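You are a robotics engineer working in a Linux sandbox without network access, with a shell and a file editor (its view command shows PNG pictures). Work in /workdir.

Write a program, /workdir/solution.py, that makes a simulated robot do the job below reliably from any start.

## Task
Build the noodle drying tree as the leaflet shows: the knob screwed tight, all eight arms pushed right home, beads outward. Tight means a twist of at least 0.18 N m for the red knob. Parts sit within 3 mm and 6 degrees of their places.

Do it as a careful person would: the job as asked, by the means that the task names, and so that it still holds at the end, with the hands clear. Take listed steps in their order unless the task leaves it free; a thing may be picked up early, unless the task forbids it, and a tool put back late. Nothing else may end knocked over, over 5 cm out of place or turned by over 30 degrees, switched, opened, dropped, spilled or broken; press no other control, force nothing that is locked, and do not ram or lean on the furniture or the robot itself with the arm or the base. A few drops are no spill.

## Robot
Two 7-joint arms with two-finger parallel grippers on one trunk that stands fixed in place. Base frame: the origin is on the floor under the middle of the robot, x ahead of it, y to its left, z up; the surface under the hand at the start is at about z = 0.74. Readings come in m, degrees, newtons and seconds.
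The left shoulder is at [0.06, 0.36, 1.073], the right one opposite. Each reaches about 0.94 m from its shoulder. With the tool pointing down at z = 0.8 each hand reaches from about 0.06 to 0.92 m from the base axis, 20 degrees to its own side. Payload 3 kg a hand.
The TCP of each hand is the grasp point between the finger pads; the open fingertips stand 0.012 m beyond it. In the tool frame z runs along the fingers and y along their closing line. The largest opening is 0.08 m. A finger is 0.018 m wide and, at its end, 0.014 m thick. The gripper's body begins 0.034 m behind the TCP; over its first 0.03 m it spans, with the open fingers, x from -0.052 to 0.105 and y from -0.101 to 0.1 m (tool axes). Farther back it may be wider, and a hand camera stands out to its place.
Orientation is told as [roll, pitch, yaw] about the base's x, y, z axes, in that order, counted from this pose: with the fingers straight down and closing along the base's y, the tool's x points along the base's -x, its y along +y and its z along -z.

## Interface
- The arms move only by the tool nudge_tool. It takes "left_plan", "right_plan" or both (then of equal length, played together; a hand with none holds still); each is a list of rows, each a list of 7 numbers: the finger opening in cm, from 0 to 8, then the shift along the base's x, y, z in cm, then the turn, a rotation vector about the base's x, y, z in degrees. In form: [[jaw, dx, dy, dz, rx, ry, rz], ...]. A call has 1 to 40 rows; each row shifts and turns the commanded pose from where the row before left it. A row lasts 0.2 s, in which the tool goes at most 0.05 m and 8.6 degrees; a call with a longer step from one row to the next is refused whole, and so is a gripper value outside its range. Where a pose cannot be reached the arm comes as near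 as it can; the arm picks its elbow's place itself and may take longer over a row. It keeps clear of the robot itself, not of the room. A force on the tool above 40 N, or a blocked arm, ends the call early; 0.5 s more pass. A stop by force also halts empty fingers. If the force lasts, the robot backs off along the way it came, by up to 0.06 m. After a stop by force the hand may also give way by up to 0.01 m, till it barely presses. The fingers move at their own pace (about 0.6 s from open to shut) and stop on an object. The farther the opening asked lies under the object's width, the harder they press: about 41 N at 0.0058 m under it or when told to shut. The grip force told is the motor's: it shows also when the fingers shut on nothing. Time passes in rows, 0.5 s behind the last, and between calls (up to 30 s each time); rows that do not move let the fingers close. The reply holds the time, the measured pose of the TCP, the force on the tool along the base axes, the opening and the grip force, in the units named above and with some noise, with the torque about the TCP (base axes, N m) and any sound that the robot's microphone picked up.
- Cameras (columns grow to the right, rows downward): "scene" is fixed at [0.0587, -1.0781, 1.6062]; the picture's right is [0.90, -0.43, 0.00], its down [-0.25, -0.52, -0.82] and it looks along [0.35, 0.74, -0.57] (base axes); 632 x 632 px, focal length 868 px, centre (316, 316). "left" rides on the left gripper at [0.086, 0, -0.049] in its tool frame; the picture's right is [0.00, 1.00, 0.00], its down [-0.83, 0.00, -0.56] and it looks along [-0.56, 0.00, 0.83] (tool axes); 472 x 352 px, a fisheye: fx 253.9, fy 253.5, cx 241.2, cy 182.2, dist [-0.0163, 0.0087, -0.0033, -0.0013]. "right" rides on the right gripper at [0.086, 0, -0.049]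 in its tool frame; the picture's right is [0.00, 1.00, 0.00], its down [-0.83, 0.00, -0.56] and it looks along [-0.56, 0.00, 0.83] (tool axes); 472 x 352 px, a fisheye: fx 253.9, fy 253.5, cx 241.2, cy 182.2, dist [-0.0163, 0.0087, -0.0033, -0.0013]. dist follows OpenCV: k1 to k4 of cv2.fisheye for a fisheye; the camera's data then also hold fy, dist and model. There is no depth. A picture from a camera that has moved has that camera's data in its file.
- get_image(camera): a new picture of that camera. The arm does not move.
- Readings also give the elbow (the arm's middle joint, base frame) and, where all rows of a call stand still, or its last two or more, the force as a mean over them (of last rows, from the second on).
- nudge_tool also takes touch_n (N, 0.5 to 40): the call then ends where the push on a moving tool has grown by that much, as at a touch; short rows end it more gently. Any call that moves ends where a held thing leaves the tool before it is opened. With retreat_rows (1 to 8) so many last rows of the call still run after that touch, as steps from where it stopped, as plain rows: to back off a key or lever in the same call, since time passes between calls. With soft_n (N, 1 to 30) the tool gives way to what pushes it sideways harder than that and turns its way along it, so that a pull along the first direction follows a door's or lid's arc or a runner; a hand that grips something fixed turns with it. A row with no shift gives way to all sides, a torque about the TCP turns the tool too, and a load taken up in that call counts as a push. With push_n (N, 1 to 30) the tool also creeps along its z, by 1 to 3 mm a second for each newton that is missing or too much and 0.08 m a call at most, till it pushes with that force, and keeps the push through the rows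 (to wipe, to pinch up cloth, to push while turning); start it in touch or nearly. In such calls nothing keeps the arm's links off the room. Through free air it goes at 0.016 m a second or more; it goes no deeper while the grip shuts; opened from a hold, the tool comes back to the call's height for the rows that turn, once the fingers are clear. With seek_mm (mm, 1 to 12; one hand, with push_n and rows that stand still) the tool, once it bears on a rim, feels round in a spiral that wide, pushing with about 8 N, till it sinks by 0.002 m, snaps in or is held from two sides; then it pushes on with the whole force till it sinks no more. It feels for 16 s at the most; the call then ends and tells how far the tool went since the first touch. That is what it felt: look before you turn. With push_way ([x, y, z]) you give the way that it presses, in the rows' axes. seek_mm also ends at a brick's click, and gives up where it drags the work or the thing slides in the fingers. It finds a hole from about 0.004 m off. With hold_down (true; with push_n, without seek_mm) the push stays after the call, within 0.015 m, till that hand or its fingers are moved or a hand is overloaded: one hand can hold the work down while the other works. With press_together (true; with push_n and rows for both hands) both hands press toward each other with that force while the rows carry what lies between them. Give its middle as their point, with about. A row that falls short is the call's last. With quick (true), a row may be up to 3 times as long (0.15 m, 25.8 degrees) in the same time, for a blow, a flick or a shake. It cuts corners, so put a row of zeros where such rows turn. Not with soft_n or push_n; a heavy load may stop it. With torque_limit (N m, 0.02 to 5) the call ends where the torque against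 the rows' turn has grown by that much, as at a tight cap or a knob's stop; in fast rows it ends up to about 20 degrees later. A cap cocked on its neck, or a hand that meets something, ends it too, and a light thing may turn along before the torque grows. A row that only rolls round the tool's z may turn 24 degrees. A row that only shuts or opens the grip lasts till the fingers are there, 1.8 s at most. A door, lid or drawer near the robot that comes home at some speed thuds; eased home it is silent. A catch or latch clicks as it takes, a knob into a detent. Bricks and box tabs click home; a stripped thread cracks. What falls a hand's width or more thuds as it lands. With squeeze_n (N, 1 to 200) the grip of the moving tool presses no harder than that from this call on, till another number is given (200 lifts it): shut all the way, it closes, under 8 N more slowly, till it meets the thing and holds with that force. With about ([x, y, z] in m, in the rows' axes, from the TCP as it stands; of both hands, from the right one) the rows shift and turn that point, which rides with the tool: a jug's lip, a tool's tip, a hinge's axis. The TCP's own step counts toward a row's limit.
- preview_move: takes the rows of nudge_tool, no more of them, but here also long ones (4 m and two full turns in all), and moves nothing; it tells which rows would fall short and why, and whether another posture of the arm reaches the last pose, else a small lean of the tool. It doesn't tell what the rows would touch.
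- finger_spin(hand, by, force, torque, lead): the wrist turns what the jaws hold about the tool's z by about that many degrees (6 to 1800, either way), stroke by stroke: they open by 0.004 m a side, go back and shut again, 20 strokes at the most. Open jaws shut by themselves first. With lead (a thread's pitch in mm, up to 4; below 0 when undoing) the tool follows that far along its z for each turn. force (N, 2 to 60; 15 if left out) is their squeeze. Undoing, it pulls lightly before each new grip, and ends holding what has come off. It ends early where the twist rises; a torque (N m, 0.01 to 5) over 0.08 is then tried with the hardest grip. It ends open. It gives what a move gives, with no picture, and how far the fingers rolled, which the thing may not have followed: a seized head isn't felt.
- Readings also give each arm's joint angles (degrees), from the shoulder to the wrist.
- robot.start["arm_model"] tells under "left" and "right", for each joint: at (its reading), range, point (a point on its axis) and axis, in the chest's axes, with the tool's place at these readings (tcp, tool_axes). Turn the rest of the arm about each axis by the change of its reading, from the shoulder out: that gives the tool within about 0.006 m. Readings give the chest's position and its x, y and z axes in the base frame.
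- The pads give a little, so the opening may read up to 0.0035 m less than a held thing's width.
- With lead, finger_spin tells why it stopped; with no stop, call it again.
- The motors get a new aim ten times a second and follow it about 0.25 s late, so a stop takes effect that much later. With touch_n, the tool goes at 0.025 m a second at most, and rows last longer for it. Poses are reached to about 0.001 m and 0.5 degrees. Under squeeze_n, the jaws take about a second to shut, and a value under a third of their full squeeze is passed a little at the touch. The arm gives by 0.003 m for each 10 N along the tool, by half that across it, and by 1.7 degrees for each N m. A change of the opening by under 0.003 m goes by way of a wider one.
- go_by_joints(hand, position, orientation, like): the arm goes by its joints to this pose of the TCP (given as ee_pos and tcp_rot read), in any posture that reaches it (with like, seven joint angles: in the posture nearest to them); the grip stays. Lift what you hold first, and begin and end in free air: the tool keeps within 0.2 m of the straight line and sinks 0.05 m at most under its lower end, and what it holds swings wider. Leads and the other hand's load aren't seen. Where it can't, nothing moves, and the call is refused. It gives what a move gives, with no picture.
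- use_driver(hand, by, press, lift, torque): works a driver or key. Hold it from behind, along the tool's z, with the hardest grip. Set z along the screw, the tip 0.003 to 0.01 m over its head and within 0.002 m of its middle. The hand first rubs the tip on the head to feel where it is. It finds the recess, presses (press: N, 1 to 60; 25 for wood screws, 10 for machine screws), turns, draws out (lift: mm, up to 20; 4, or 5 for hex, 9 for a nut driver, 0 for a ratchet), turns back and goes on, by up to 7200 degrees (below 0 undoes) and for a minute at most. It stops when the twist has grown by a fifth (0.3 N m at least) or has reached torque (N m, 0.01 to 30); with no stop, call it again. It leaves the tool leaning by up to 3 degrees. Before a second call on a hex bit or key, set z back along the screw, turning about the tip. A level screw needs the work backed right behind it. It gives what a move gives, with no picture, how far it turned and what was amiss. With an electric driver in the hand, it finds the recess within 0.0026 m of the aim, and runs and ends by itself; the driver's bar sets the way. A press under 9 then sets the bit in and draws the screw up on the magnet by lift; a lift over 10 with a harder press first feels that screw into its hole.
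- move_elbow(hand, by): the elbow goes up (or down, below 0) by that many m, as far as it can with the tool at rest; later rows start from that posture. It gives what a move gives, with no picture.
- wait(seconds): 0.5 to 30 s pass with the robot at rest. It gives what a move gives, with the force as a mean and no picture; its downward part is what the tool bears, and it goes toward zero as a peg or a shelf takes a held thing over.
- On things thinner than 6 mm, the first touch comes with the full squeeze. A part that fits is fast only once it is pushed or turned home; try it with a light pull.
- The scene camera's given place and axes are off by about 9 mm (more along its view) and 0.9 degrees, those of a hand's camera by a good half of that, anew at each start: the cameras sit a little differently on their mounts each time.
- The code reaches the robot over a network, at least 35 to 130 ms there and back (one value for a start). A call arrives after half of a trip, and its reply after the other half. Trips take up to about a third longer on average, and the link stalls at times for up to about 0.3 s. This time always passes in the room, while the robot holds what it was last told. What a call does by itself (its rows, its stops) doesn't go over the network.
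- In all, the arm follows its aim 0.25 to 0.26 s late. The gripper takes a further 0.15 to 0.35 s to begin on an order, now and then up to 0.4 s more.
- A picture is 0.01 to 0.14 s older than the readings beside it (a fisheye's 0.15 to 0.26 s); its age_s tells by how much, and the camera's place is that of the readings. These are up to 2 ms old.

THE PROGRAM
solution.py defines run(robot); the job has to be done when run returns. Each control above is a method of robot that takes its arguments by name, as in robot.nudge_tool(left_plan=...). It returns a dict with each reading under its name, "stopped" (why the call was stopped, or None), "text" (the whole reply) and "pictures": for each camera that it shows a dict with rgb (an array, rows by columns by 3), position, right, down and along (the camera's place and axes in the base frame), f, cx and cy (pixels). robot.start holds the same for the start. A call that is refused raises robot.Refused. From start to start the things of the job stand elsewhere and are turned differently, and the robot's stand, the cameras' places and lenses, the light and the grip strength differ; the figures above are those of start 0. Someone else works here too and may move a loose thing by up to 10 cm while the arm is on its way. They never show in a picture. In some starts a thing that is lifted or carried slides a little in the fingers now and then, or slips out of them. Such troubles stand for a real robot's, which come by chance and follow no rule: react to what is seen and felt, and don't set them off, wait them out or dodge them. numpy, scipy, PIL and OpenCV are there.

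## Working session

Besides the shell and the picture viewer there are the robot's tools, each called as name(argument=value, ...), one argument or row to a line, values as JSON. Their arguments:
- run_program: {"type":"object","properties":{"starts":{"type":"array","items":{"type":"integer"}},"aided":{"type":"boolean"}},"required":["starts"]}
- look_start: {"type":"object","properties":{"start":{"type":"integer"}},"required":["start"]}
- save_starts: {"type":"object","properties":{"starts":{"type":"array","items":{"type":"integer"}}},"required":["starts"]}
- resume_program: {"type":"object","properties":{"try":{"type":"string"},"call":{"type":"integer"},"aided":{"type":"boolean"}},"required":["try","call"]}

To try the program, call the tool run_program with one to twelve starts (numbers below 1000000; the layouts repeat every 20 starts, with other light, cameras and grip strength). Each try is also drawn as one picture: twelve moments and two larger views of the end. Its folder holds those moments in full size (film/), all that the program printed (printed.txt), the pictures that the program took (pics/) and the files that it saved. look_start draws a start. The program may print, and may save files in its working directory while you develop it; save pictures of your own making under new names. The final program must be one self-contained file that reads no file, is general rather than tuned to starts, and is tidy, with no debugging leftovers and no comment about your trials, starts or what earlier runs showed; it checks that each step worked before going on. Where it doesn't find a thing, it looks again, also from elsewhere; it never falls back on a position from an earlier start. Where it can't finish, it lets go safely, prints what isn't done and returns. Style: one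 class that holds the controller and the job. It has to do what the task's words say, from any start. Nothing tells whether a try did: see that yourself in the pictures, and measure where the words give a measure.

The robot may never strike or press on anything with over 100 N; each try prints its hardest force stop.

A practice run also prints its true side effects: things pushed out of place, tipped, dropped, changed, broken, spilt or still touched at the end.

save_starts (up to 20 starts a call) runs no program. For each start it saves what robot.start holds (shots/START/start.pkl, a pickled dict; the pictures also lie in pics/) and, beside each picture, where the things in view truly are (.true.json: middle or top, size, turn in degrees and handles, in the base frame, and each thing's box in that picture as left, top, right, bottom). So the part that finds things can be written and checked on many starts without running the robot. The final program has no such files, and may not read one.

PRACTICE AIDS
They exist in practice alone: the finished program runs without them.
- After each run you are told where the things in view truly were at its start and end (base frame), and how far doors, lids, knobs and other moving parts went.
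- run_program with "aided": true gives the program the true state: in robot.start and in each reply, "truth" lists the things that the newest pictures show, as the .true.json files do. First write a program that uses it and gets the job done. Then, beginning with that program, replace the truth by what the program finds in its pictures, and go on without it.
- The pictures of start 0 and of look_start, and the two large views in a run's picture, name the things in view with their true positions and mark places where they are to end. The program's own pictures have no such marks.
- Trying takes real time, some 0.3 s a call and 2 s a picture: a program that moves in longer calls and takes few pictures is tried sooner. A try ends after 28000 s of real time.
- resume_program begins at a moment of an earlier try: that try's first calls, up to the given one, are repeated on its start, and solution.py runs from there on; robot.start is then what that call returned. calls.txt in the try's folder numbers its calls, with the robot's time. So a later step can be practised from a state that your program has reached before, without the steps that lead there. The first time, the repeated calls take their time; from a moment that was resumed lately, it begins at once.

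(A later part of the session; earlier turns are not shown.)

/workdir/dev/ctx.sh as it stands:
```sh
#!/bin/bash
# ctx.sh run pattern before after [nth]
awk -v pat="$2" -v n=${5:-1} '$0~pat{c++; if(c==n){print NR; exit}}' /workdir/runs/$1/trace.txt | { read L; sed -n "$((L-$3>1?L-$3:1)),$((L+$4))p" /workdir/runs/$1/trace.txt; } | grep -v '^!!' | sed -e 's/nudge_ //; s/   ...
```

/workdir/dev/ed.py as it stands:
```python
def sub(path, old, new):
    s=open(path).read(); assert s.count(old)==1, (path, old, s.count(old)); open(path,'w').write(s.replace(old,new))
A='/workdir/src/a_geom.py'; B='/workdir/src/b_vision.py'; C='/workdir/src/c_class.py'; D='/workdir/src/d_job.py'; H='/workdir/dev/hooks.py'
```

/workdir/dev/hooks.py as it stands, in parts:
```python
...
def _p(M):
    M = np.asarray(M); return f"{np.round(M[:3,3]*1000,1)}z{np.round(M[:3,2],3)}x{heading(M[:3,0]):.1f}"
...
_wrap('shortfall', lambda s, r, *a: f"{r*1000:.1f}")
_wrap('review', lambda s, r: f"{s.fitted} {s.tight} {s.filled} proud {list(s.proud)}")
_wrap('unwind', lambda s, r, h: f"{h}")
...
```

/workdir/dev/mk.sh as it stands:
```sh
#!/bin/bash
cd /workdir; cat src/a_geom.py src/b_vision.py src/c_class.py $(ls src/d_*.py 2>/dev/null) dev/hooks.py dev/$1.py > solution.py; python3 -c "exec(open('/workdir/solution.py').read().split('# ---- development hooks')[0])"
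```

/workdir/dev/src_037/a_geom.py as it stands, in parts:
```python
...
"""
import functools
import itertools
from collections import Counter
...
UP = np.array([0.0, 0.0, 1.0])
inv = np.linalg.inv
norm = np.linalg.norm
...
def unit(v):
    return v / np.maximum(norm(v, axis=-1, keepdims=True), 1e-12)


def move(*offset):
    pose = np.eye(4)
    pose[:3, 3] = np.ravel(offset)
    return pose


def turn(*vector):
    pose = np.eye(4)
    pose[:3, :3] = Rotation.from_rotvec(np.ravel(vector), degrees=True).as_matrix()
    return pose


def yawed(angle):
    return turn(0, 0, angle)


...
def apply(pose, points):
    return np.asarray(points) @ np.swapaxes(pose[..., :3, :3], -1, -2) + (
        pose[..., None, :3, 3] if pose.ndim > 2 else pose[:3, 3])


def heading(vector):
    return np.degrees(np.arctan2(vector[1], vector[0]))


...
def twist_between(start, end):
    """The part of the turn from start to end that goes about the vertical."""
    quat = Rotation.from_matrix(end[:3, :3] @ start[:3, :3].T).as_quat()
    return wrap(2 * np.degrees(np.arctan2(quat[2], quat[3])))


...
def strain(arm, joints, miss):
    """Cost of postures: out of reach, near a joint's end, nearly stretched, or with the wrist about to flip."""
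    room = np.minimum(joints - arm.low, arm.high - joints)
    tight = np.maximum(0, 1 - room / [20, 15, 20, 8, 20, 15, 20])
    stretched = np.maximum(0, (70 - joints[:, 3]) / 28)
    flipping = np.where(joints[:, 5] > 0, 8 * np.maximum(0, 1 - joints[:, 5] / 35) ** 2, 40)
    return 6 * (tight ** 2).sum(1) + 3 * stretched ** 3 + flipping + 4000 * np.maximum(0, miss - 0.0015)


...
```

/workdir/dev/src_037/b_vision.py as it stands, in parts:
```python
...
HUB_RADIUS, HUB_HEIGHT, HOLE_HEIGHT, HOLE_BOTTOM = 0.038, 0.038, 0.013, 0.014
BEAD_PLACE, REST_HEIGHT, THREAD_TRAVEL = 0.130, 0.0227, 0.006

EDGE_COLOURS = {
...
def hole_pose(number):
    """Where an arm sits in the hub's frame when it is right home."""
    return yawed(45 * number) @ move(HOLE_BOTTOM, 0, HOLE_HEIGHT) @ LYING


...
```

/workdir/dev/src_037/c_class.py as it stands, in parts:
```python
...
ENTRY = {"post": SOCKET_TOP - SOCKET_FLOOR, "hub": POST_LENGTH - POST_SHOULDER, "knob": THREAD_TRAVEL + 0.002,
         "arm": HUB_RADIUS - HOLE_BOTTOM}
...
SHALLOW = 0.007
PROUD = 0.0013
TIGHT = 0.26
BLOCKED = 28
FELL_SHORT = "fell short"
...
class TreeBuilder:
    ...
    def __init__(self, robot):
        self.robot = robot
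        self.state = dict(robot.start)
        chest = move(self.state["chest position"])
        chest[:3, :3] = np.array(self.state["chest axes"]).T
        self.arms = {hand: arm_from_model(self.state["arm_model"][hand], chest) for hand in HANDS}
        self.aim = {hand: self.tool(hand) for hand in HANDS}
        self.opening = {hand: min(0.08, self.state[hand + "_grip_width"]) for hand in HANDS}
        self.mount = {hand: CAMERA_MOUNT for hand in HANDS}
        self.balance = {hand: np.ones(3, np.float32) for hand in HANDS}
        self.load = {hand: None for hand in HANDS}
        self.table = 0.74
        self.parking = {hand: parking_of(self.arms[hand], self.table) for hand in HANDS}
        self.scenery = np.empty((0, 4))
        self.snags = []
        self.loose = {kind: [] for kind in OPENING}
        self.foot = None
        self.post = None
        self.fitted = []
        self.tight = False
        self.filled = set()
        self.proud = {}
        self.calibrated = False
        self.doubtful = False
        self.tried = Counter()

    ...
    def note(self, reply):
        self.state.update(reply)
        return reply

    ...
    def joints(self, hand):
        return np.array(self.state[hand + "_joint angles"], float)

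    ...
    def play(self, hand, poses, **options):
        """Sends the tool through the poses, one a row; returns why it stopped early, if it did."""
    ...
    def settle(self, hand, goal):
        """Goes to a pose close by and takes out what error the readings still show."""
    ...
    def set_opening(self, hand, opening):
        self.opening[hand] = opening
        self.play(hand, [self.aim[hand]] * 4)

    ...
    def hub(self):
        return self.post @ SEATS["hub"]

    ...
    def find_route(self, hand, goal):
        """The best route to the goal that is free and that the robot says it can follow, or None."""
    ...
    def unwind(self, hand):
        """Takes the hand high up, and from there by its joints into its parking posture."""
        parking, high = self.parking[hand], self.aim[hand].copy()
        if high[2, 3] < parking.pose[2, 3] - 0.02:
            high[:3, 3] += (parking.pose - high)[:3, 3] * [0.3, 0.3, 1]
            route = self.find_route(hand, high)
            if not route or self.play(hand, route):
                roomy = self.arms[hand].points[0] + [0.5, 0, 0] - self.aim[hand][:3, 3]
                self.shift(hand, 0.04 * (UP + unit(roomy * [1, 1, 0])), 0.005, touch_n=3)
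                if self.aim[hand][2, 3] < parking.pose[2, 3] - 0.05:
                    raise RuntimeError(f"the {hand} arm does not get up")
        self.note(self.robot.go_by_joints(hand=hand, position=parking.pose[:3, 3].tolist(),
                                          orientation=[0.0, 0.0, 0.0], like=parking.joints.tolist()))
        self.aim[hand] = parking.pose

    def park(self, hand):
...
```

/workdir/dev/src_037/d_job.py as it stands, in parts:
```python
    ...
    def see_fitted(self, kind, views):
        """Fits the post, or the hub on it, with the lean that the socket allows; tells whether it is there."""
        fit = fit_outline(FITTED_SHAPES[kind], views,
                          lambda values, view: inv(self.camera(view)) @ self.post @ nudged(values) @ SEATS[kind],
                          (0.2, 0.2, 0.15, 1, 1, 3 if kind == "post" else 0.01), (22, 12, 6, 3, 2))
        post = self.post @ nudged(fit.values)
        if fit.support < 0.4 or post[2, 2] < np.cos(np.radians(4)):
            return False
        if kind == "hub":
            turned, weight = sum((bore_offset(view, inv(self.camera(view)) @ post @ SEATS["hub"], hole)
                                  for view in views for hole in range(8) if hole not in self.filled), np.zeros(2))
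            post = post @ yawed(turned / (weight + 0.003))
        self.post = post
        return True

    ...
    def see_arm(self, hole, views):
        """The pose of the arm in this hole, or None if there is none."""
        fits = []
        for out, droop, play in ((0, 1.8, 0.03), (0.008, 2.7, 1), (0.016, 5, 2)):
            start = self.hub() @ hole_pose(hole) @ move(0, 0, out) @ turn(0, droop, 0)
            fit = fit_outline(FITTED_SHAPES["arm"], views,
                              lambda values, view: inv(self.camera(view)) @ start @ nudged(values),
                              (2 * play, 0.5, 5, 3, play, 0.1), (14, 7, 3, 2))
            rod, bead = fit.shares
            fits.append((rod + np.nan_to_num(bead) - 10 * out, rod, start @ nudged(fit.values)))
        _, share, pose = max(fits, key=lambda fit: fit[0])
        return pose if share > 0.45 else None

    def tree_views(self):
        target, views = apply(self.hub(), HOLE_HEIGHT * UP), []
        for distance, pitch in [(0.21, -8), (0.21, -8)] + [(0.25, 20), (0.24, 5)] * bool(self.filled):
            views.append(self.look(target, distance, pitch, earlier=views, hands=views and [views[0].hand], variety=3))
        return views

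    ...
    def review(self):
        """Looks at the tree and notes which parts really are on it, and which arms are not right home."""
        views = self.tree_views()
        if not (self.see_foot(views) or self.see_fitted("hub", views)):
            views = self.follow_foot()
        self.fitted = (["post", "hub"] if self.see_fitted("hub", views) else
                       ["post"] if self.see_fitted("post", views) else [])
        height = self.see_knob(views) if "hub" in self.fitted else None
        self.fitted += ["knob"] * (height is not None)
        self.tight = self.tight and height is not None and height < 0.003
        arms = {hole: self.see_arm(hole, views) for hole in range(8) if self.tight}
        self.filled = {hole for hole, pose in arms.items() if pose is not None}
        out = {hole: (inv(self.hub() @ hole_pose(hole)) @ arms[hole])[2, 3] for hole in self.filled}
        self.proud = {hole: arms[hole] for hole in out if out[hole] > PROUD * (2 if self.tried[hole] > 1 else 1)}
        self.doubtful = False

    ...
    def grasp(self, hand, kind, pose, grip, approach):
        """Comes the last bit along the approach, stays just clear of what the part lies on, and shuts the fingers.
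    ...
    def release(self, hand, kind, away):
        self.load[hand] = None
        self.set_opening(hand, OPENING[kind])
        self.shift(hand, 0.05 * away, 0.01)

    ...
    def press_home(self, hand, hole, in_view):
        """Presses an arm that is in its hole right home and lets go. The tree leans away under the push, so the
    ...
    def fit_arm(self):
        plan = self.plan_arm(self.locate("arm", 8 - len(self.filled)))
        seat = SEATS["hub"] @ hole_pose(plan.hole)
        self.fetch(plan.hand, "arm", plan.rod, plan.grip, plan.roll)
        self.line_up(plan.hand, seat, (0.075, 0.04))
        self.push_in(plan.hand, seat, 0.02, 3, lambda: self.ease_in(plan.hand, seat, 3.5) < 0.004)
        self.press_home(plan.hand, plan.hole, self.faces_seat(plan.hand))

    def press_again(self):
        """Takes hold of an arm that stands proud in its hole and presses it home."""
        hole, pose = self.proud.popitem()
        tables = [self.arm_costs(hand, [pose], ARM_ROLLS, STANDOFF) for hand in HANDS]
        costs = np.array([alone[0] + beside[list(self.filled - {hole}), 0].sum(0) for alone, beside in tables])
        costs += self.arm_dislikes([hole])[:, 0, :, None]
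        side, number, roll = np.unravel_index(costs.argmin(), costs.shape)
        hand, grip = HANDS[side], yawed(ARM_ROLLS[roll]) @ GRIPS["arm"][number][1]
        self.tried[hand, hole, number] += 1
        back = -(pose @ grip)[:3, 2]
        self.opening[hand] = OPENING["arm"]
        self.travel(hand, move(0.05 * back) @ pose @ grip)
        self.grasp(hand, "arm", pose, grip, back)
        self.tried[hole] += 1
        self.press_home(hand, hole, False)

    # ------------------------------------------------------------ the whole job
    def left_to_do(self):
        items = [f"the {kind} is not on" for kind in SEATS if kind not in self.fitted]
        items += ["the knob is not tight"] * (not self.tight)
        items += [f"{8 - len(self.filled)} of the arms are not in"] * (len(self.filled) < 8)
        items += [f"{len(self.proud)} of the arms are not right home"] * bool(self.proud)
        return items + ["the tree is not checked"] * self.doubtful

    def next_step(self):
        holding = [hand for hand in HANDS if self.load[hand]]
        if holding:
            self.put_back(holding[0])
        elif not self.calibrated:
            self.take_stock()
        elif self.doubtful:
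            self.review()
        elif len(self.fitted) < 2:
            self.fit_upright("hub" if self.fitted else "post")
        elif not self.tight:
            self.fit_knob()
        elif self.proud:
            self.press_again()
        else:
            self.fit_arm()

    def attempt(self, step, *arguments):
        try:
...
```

```bash
cd /workdir && cat > /tmp/e.py <<'E'
import sys; sys.path.insert(0,'/workdir/dev')
from ed import *
sub(A,'import functools\n','import contextlib\nimport functools\n')
sub(A,'''    """Cost of postures: out of reach, near a joint's end, nearly stretched, or with the wrist about to flip."""
''','''    """Cost of postures: out of reach, near a joint's end, nearly stretched, with the wrist about to flip, or
    folded up with the wrist rolled far, where the robot swings its elbow round."""
''')
sub(A,'''    return 6 * (tight ** 2).sum(1) + 3 * stretched ** 3 + flipping + 4000 * np.maximum(0, miss - 0.0015)
''','''    rolled = 1 - 2 * room[:, 6] / (arm.high[6] - arm.low[6])
    swinging = 4 * np.clip((joints[:, 3] - 150) / 15, 0, 1) * rolled ** 2
    return 6 * (tight ** 2).sum(1) + 3 * stretched ** 3 + flipping + swinging + 4000 * np.maximum(0, miss - 0.0015)
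''')
sub(C,'''        """Takes the hand high up, and from there by its joints into its parking posture."""
        parking, high = self.parking[hand], self.aim[hand].copy()
''','''        """Takes the hand high up and, if need be, away from the shoulder; then by its joints to the parking posture."""
        parking, shoulder, high = self.parking[hand], self.arms[hand].points[0], self.aim[hand].copy()
''')
sub(C,'''                roomy = self.arms[hand].points[0] + [0.5, 0, 0] - self.aim[hand][:3, 3]
''','''                roomy = shoulder + [0.5, 0, 0] - self.aim[hand][:3, 3]
''')
sub(C,'''        self.note(self.robot.go_by_joints(hand=hand, position=parking.pose[:3, 3].tolist(),
                                          orientation=[0.0, 0.0, 0.0], like=parking.joints.tolist()))
        self.aim[hand] = parking.pose
''','''        for reach in (0, 0.55, 0.65):
            outward = (self.aim[hand][:3, 3] - shoulder) * [1, 1, 0]
            if norm(outward) < reach:
                self.play(hand, self.find_route(hand, move(reach * unit(outward) - outward) @ self.aim[hand]) or [])
            with contextlib.suppress(self.robot.Refused):
                self.note(self.robot.go_by_joints(hand=hand, position=parking.pose[:3, 3].tolist(),
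                                                  orientation=[0.0, 0.0, 0.0], like=parking.joints.tolist()))
                self.aim[hand] = parking.pose
                return
        raise RuntimeError(f"the {hand} arm finds no way to unwind")
''')
sub(C,'PROUD = 0.0013\n','PROUD = 0.0013\nASKEW = 0.001\n')
sub(C,'        self.proud = {}\n','        self.proud = {}\n        self.askew = []\n')
sub(B,'''BEAD_PLACE, REST_HEIGHT, THREAD_TRAVEL = 0.130, 0.0227, 0.006
''','''ARM_MIDDLE, BEAD_PLACE, REST_HEIGHT, THREAD_TRAVEL = 0.069, 0.130, 0.0227, 0.006
DROOP = 1.8
''')
sub(D,'''        """Fits the post, or the hub on it, with the lean that the socket allows; tells whether it is there."""
''','''        """Fits the post, or the hub on it, with the lean that the socket allows; tells whether it is there.
        The square post keeps the hub in line with the foot, so only a clear turn of its holes is believed."""
''')
sub(D,'''            post = post @ yawed(turned / (weight + 0.003))
''','''            skew = twist_between(self.foot, post)
            seen = skew + turned / (weight + 0.003)
            post = post @ yawed(seen * (abs(seen) > 4) - skew)
''')
sub(D,'((0, 1.8, 0.03), (0.008','((0, DROOP, 0.03), (0.008')
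sub(D,'(2 * play, 0.5, 5, 3, play, 0.1)','(2 * play, 1, 5, 3, play, 0.1)')
sub(D,'''    def tree_views(self):
''','''    def offset_in_hole(self, hole, pose, station):
        """How far a place along an arm lies below, beside and outward of where it belongs."""
        return apply(inv(self.hub() @ hole_pose(hole)) @ pose, station * UP) - station * UP

    def see_arms(self, views):
        """Notes which holes are filled, and which arms stand proud or lie askew. The holes are loose, so only
        the arms' roots show the hub's exact heading."""
        arms = {hole: pose for hole in range(8) if self.tight and (pose := self.see_arm(hole, views)) is not None}
        if len(arms) == 8:
            root = ENTRY["arm"] / 2
            aside = np.mean([self.offset_in_hole(hole, pose, root)[1] for hole, pose in arms.items()])
            self.post = self.post @ yawed(np.degrees(aside / (HOLE_BOTTOM + root)))
            self.foot = self.foot @ yawed(twist_between(self.foot, self.post))
        offsets = {hole: self.offset_in_hole(hole, pose, ARM_MIDDLE) for hole, pose in arms.items()}
        self.filled = set(arms)
        self.proud = {hole: arms[hole] for hole, (_, _, out) in offsets.items()
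                      if out > PROUD * (2 if self.tried["press", hole] > 1 else 1)}
        self.askew = [hole for hole, (_, aside, _) in offsets.items()
                      if abs(aside) > ASKEW * (1 + 0.6 * self.tried["straighten", hole])]

    def tree_views(self):
''')
sub(D,'''        """Looks at the tree and notes which parts really are on it, and which arms are not right home."""
''','''        """Looks at the tree and notes which parts really are on it."""
''')
sub(D,'''        arms = {hole: self.see_arm(hole, views) for hole in range(8) if self.tight}
        self.filled = {hole for hole, pose in arms.items() if pose is not None}
        out = {hole: (inv(self.hub() @ hole_pose(hole)) @ arms[hole])[2, 3] for hole in self.filled}
        self.proud = {hole: arms[hole] for hole in out if out[hole] > PROUD * (2 if self.tried[hole] > 1 else 1)}
''','''        self.see_arms(views)
''')
sub(D,'''    def press_again(self):
        """Takes hold of an arm that stands proud in its hole and presses it home."""
        hole, pose = self.proud.popitem()
''','''    def reach_for_arm(self, hole, pose):
        """Brings open fingers before an arm that is in its hole; returns the hand, its grip and the way back."""
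''')
sub(D,'''        self.grasp(hand, "arm", pose, grip, back)
        self.tried[hole] += 1
        self.press_home(hand, hole, False)
''','''        return hand, grip, back

    def press_again(self):
        """Takes hold of an arm that stands proud in its hole and presses it home."""
        hole, pose = self.proud.popitem()
        hand, grip, back = self.reach_for_arm(hole, pose)
        self.grasp(hand, "arm", pose, grip, back)
        self.tried["press", hole] += 1
        self.press_home(hand, hole, False)

    def straighten(self):
        """Sets an arm that lies askew straight, by all but shutting the fingers round the place where it belongs."""
        hole = self.askew.pop()
        self.tried["straighten", hole] += 1
        pose = self.hub() @ hole_pose(hole) @ turn(0, DROOP, 0)
        hand, grip, back = self.reach_for_arm(hole, pose)
        self.settle(hand, pose @ grip)
        self.set_opening(hand, 0.0106)
        self.release(hand, "arm", back)
        self.doubtful = not self.askew
''')
sub(D,'''        return items + ["the tree is not checked"]''','''        items += [f"{len(self.askew)} of the arms lie askew"] * bool(self.askew)
        return items + ["the tree is not checked"]''')
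sub(D,'''        else:
            self.fit_arm()
''','''        elif len(self.filled) < 8:
            self.fit_arm()
        else:
            self.straighten()
''')
sub(H,"proud {list(s.proud)}\")","proud {list(s.proud)} askew {s.askew}\")\n_wrap('offset_in_hole', lambda s, r, hole, pose, st: f'{hole} {r*1000}' if st > .05 else None)\n_wrap('reach_for_arm', lambda s, r, hole, pose: f'{hole} {r[0]} grip {_p(r[1])} goal {_p(pose @ r[1])}')")
E
python3 /tmp/e.py && dev/mk.sh r2 && awk 'length>120' src/*.py
```

```text
(no output)
```

run_program(
  starts=[44,43,45],
  aided=true,
)

```text
start 44: the program ran to its end; ended at 1162 s after 589 calls; force stops 0; side effects: none; picture: runs/044_start44/film.png
truly, at the start (base frame, m): marble foot middle [0.325, -0.162, 0.767], turned -165.0 degrees; square post middle [0.658, 0.083, 0.752], turned 59.0 degrees; green hub middle [0.542, -0.271, 0.759], turned 109.0 degrees; drying arm middle [0.339, 0.225, 0.763], turned -79.0 degrees; drying arm middle [0.347, 0.186, 0.763], turned -79.0 degrees; drying arm middle [0.354, 0.148, 0.763], turned -79.0 degrees; drying arm middle [0.362, 0.111, 0.763], turned -79.0 degrees; drying arm middle [0.338, -0.342, 0.763], turned -108.0 degrees; drying arm middle [0.326, -0.38, 0.763], turned -108.0 degrees; drying arm middle [0.315, -0.416, 0.763], turned -108.0 degrees; drying arm middle [0.304, -0.451, 0.763], turned -108.0 degrees; red knob middle [0.295, -0.53, 0.757], turned -179.0 degrees; notched rest middle [0.356, 0.169, 0.751], turned -79.0 degrees; leaflet middle [0.772, -0.281, 0.873], turned -99.0 degrees; notched rest middle [0.326, -0.399, 0.751], turned -108.0 degrees
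truly, at the end (base frame, m): marble foot middle [0.325, -0.162, 0.767], turned -165.0 degrees; square post middle [0.325, -0.161, 0.88], turned -165.0 degrees; green hub middle [0.325, -0.161, 0.969], turned 105.0 degrees; drying arm middle [0.367, -0.089, 0.961], turned -31.0 degrees; drying arm middle [0.397, -0.203, 0.961], turned -121.0 degrees; drying arm middle [0.284, -0.234, 0.961], turned 154.0 degrees; drying arm middle [0.245, -0.184, 0.961], turned 103.0 degrees; drying arm middle [0.347, -0.242, 0.961], turned -164.0 degrees; drying arm middle [0.406, -0.14, 0.961], turned -75.0 degrees; drying arm middle [0.303, -0.081, 0.961], turned 16.0 degrees; drying arm middle [0.253, -0.12, 0.961], turned 60.0 degrees; red knob middle [0.325, -0.161, 1.005], turned -179.0 degrees; notched rest middle [0.327, -0.397, 0.751], turned -108.0 degrees
The drying tree is built.

start 43: the program ran to its end; ended at 1071 s after 534 calls; force stops 0; side effects: none; picture: runs/044_start43/film.png
truly, at the start (base frame, m): marble foot middle [0.577, 0.08, 0.767], turned -28.0 degrees; square post middle [0.568, 0.317, 0.752], turned 58.0 degrees; green hub middle [0.35, 0.123, 0.759], turned -80.0 degrees; drying arm middle [0.348, 0.35, 0.763], turned -103.0 degrees; drying arm middle [0.339, 0.311, 0.763], turned -103.0 degrees; drying arm middle [0.33, 0.274, 0.763], turned -103.0 degrees; drying arm middle [0.321, 0.237, 0.763], turned -103.0 degrees; drying arm middle [0.37, -0.13, 0.763], turned -84.0 degrees; drying arm middle [0.374, -0.17, 0.763], turned -84.0 degrees; drying arm middle [0.378, -0.208, 0.763], turned -84.0 degrees; drying arm middle [0.382, -0.244, 0.763], turned -84.0 degrees; red knob middle [0.506, -0.275, 0.757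], turned 76.0 degrees; notched rest middle [0.382, -0.187, 0.751], turned -84.0 degrees; notched rest middle [0.341, 0.292, 0.751], turned -103.0 degrees; leaflet middle [0.862, 0.084, 0.873], turned -90.0 degrees
truly, at the end (base frame, m): marble foot middle [0.577, 0.08, 0.767], turned -28.0 degrees; square post middle [0.576, 0.08, 0.88], turned -118.0 degrees; green hub middle [0.577, 0.08, 0.969], turned -118.0 degrees; drying arm middle [0.553, 0.16, 0.961], turned 17.0 degrees; drying arm middle [0.6, 0.0, 0.961], turned -164.0 degrees; drying arm middle [0.504, 0.12, 0.961], turned 61.0 degrees; drying arm middle [0.649, 0.039, 0.961], turned -121.0 degrees; drying arm middle [0.537, 0.007, 0.961], turned 151.0 degrees; drying arm middle [0.656, 0.103, 0.961], turned -74.0 degrees; drying arm middle [0.617, 0.153, 0.961], turned -29.0 degrees; drying arm middle [0.497, 0.056, 0.961], turned 107.0 degrees; red knob middle [0.576, 0.08, 1.005], turned 31.0 degrees; notched rest middle [0.341, 0.292, 0.751], turned -103.0 degrees
The drying tree is built.

start 45: the program ran to its end; ended at 1045 s after 497 calls; force stops 0; side effects: none; picture: runs/044_start45/film.png
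truly, at the start (base frame, m): marble foot middle [0.384, -0.083, 0.767], turned 102.0 degrees; square post middle [0.508, 0.333, 0.752], turned 65.0 degrees; green hub middle [0.587, -0.235, 0.759], turned 137.0 degrees; drying arm middle [0.343, 0.348, 0.763], turned -105.0 degrees; drying arm middle [0.333, 0.309, 0.763], turned -105.0 degrees; drying arm middle [0.323, 0.273, 0.763], turned -105.0 degrees; drying arm middle [0.314, 0.236, 0.763], turned -105.0 degrees; drying arm middle [0.314, -0.23, 0.763], turned -93.0 degrees; drying arm middle [0.312, -0.27, 0.763], turned -93.0 degrees; drying arm middle [0.31, -0.308, 0.763], turned -93.0 degrees; drying arm middle [0.308, -0.344, 0.763], turned -93.0 degrees; red knob middle [0.533, -0.396, 0.757], turned -149.0 degrees; leaflet middle [0.694, 0.084, 0.873], turned -92.0 degrees; notched rest middle [0.334, 0.29, 0.751], turned -105.0 degrees
truly, at the end (base frame, m): marble foot middle [0.384, -0.083, 0.767], turned 102.0 degrees; square post middle [0.384, -0.083, 0.88], turned 102.0 degrees; green hub middle [0.384, -0.082, 0.969], turned 102.0 degrees; drying arm middle [0.465, -0.065, 0.961], turned -78.0 degrees; drying arm middle [0.402, -0.164, 0.961], turned -167.0 degrees; drying arm middle [0.454, -0.127, 0.961], turned -123.0 degrees; drying arm middle [0.429, -0.012, 0.961], turned -33.0 degrees; drying arm middle [0.314, -0.037, 0.961], turned 58.0 degrees; drying arm middle [0.339, -0.152, 0.961], turned 147.0 degrees; drying arm middle [0.302, -0.1, 0.961], turned 102.0 degrees; drying arm middle [0.367, -0.001, 0.961], turned 13.0 degrees; red knob middle [0.384, -0.083, 1.005], turned -154.0 degrees; notched rest middle [0.334, 0.289, 0.751], turned -105.0 degrees; notched rest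 middle [0.317, -0.286, 0.751], turned -93.0 degrees
The drying tree is built.
```

```bash
cd /workdir && python3 dev/lat.py 044; for s in 43 44 45; do echo == $s; awk '/DONE arm 8/{f=1} f' runs/044_start$s/trace.txt | grep -E "^(offset_in|review|reach_for|SETBACK)" | awk '/^offset/{printf "%s ", $0; next} {print}' | sed 's/offset_in_hole//g; s/([0-9.]*s)//g; s/  */ /g' | cut -c1-330; done
```

```text
044_start43  hub-foot    0 mean -1.1 true [-2.4 -1.4 -1.1 -1.  -1.  -1.  -0.4 -0.4] own [-1.9 -1.6 -1.1 -1.1 -1.1 -0.9 -0.8 -0.4] [-1.8 -0.4] z {-2}
044_start44  hub-foot    0 mean  0.3 true [-0.7 -0.4 -0.4  0.3  0.5  0.5  1.   1.5] own [-0.9 -0.2  0.2  0.5  0.5  0.6  0.7  1. ] [-0.4  1.5] z {-2}
044_start45  hub-foot    0 mean  0.3 true [-0.2 -0.2  0.4  0.4  0.4  0.4  0.6  0.6] own [-0.   0.   0.1  0.2  0.2  0.3  0.6  0.9] [-0.3  0.6] z {-2}
24 [(1, 0.292), (1.5, 0.083), (2, 0.042), (2.5, 0.0), (3, 0.0)]
== 43
 0 [ 2.16 -0.31 -0.52] 1 [ 2.14 0. -0.43] 2 [ 2.16 -0.36 -0.06] 3 [ 2.14 0.4 -0.38] 4 [ 2.12 1.39 -1.02] 5 [ 2.13 0.01 -0.5 ] 6 [ 2.17 -1.13 0.37] 7 [ 2.15 0.16 -0.6 ] review ['post', 'hub', 'knob'] True {0, 1, 2, 3, 4, 5, 6, 7} proud [] askew [4, 6] 
reach_for_arm 6 left grip [-3.9 0. 70.9]z[ 0.97 0. -0.23]x180.0 goal [650.9 39. 964.4]z[-0.22 0.12 -0.97]x151.2 
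reach_for_arm 4 left grip [-3.5 0. 82. ]z[ 0.87 0. -0.5 ]x180.0 goal [530.1 -4.2 963.5]z[ 0.26 0.46 -0.85]x61.2 
 0 [ 2.14 -0.31 -0.78] 1 [ 2.11 0.41 -1.05] 2 [ 2.15 -0.1 -0.24] 3 [ 2.14 0.63 -0.65] 4 [ 2.15 -0.12 -0.24] 5 [ 2.16 -0.42 -0.28] 6 [ 2.16 -0.82 0.11] 7 [ 2.13 -0.12 -0.69] review ['post', 'hub', 'knob'] True {0, 1, 2, 3, 4, 5, 6, 7} proud [] askew [] 
== 44
 0 [ 2.13 0.22 -0.96] 1 [ 2.14 -1.88 -0.77] 2 [ 2.14 0.8 -0.65] 3 [ 2.13 -0.78 -0.16] 4 [2.16 2.28 0.1 ] 5 [2.16 2.04 0.12] 6 [ 2.31 -0.33 0.85] 7 [ 2.15 -0.44 -0.67] review ['post', 'hub', 'knob'] True {0, 1, 2, 3, 4, 5, 6, 7} proud [] askew [1, 4, 5] 
reach_for_arm 5 left grip [-3.9 0. 70.9]z[ 0.97 0. -0.23]x180.0 goal [ 283. -235. 964.5]z[ 0.13 0.22 -0.97]x60.2 
reach_for_arm 4 left grip [-3.9 0. 70.9]z[ 0.97 0. -0.23]x180.0 goal [ 243.3 -183.5 964.4]z[ 0.25 0.07 -0.97]x15.2 
reach_for_arm 1 left grip [-3.8 0. 81.4]z[ 0.94 0. -0.34]x180.0 goal [372.8 -78.5 963.8]z[-0.18 -0.32 -0.93]x-119.9 
 0 [ 2.14 0.53 -0.43] 1 [ 2.16 0.04 -0.39] 2 [ 2.14 0.26 -0.48] 3 [ 2.16 -1.61 -0.06] 4 [ 2.12 1.57 -0.35] 5 [2.17 0.73 0.51] 6 [ 2.15 0.16 -0.68] 7 [ 2.14 0.17 -0.34] review ['post', 'hub', 'knob'] True {0, 1, 2, 3, 4, 5, 6, 7} proud [] askew [3] 
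reach_for_arm 3 left grip [-3.9 0. 70.9]z[ 0.97 0. -0.23]x180.0 goal [ 251.6 -118.7 964.2]z[ 0.22 -0.13 -0.97]x-30.3 
 0 [2.6 0.44 0.49] 1 [ 2.17 -0.27 -0.12] 2 [ 2.18 0.19 -0.07] 3 [ 2.15 -0.03 -0.22] 4 [ 2.16 1.56 -0.34] 5 [2.17 0.87 0.13] 6 [2.17 0.16 0.02] 7 [ 2.16 0.13 -0.67] review ['post', 'hub', 'knob'] True {0, 1, 2, 3, 4, 5, 6, 7} proud [] askew [] 
== 45
 0 [2.16 0.11 0.03] 1 [ 2.14 0.67 -0.67] 2 [ 2.12 -0.13 -1.15] 3 [ 1.31 0.44 -1.34] 4 [ 2.16 0.56 -0.55] 5 [ 2.16 0.59 -0.26] 6 [2.02 0.73 1.13] 7 [ 2.15 0.76 -0.4 ] review ['post', 'hub', 'knob'] True {0, 1, 2, 3, 4, 5, 6, 7} proud [] askew [] 
```

```bash
cd /workdir && W=150 dev/ctx.sh 044_start44 reach_for_arm 2 8 1;  W=150 dev/ctx.sh 044_start44 reach_for_arm 0 8 2; W=150 dev/ctx.sh 044_start43 reach_for_arm 0 7 1; grep -E "^(calibrate|see_fitted hub)" runs/044_start43/trace.txt | sed -n '1p;2p;$p' | cut -c1-200; grep "refine foot" runs/044_start43/trace.txt | cut -c1-200
```

```text
 #521 t1035 r n11 p[ 362.1 -503.7 1137.1] F[-0.3, 0.3, -0.2] w0.0797 
 #523 t1040 l n23 p[ 276. -246.9 1013.2] F[0.0, 0.0, 0.5] w0.0223 
reach_for_arm 5 left grip [-3.9 0. 70.9]z[ 0.97 0. -0.23]x180.0 goal [ 283. -235. 964.5]z[ 0.13 0.22 -0.97]x60.2 
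 #524 t1043 l n11 p[ 282.6 -235. 965.1] F[-0.6, -0.8, 0.3] w0.0223 {'tn': 6} 
 #525 t1045 l n4 p[ 282.6 -235. 965.1] F[0.6, -0.3, 0.3] w0.0101 
 #526 t1046 l n4 p[ 282.6 -235. 965.1] F[0.5, -1.1, -0.3] w0.0221 
 #527 t1048 l n7 p[ 275.9 -247.4 1013.9] F[0.5, -0.7, -0.1] w0.0221 
STEP call 527 t1048
 #529 t1051 l n9 p[ 229.7 -186.6 1013.1] F[-0.5, 0.8, 0.3] w0.0221 
reach_for_arm 4 left grip [-3.9 0. 70.9]z[ 0.97 0. -0.23]x180.0 goal [ 243.3 -183.5 964.4]z[ 0.25 0.07 -0.97]x15.2 
 #530 t1054 l n11 p[ 242.8 -183.7 965.5] F[-0.5, 0.8, -0.3] w0.0221 {'tn': 6} 
reach_for_arm 4 left grip [-3.9 0. 70.9]z[ 0.97 0. -0.23]x180.0 goal [ 243.3 -183.5 964.4]z[ 0.25 0.07 -0.97]x15.2 
 #530 t1054 l n11 p[ 242.8 -183.7 965.5] F[-0.5, 0.8, -0.3] w0.0221 {'tn': 6} 
 #531 t1055 l n2 p[ 242.8 -183.7 965.6] F[-0.1, 0.2, -0.6] w0.0221 
 #532 t1056 l n2 p[ 243.8 -184.1 964.3] F[0.4, 0.0, -0.7] w0.0221 
 #533 t1058 l n4 p[ 243.8 -184.1 964.3] F[0.4, -0.4, -0.1] w0.0103 
 #534 t1059 l n4 p[ 243.8 -184.1 964.3] F[0.2, 0.3, 0.5] w0.0221 
 #535 t1061 l n6 p[ 230.8 -186.6 1012.6] F[0.5, -0.1, 0.2] w0.0221 
STEP call 535 t1061
 #537 t1070 l n40 p[ 381.9 -63.6 1009.2] F[-1.1, 0.7, 1.2] w0.0221 
reach_for_arm 6 left grip [-3.9 0. 70.9]z[ 0.97 0. -0.23]x180.0 goal [650.9 39. 964.4]z[-0.22 0.12 -0.97]x151.2 
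 #500 t1014 l n11 p[650.2 39.4 966.4] F[-0.8, 0.3, -0.2] w0.0221 {'tn': 6} 
 #501 t1015 l n2 p[650.9 38.7 965.2] F[-0.1, -0.2, 0.0] w0.0221 
 #502 t1016 l n2 p[651.3 39.2 963.2] F[1.1, -0.3, -0.4] w0.0221 
 #503 t1017 l n2 p[651.4 39.1 964.1] F[-0.7, -0.2, -0.3] w0.0221 
 #504 t1019 l n4 p[651.2 38.8 964.3] F[0.1, 0.0, -0.3] w0.0108 
 #505 t1020 l n4 p[651.2 38.8 964.3] F[0.2, 0.2, 0.2] w0.0223 
 #506 t1022 l n6 p[ 661.5 33.5 1013.4] F[-0.6, -0.1, -0.9] w0.0223 
calibrate foot [576.6  80.  739.7]z[0. 0. 1.]x61.6 left [-1.91 -2.12 -6.77][-0.16  0.11  0.31] right [-4.6   1.11  6.68][ 0.46 -0.24  0.63] (5.5s)
see_fitted hub False sup 0.00 sh[0.] sc inf d[0. 0. 0. 0. 0. 0.] hub [576.8  80.1 949.7]z[0. 0. 1.]x61.4 (0.0s)
see_fitted hub True sup 0.66 sh[0.66] sc 0.68 d[-0.   -0.   -0.01  0.07  0.13 -0.  ] hub [576.9  80.2 949.7]z[0. 0. 1.]x61.2 (0.1s)
refine foot sup 0.88 sh[0.9  0.79 0.92] sc 0.35 d[ 0.04 -0.05  0.01 -0.    0.   -0.26] [576.6  80.  739.7]z[0. 0. 1.]x61.4 (0.1s)
refine foot sup 0.72 sh[0.81 0.6  0.06] sc 0.53 d[-0.21  0.07 -0.    0.    0.    0.04] [576.4  80.  739.7]z[0. 0. 1.]x61.4 (0.1s)
refine foot sup 0.59 sh[0.59 0.8  0.03] sc 0.79 d[-0.29 -0.6  -0.    0.    0.   -0.3 ] [576.3  79.4 739.7]z[0. 0. 1.]x61.1 (0.1s)
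refine foot sup 0.64 sh[0.72 0.52 0.  ] sc 0.63 d[-0.75 -0.17  0.   -0.    0.   -0.1 ] [575.9  79.8 739.7]z[0. 0. 1.]x61.3 (0.1s)
refine foot sup 0.54 sh[0.63 0.36 0.17] sc 0.81 d[-0.22 -0.27  0.   -0.    0.    0.15] [576.4  79.7 739.7]z[0. 0. 1.]x61.5 (0.2s)
refine foot sup 0.53 sh[0.61 0.38 0.04] sc 0.87 d[ 0.21 -0.08 -0.   -0.   -0.   -0.14] [576.9  79.9 739.7]z[0. 0. 1.]x61.0 (0.2s)
```

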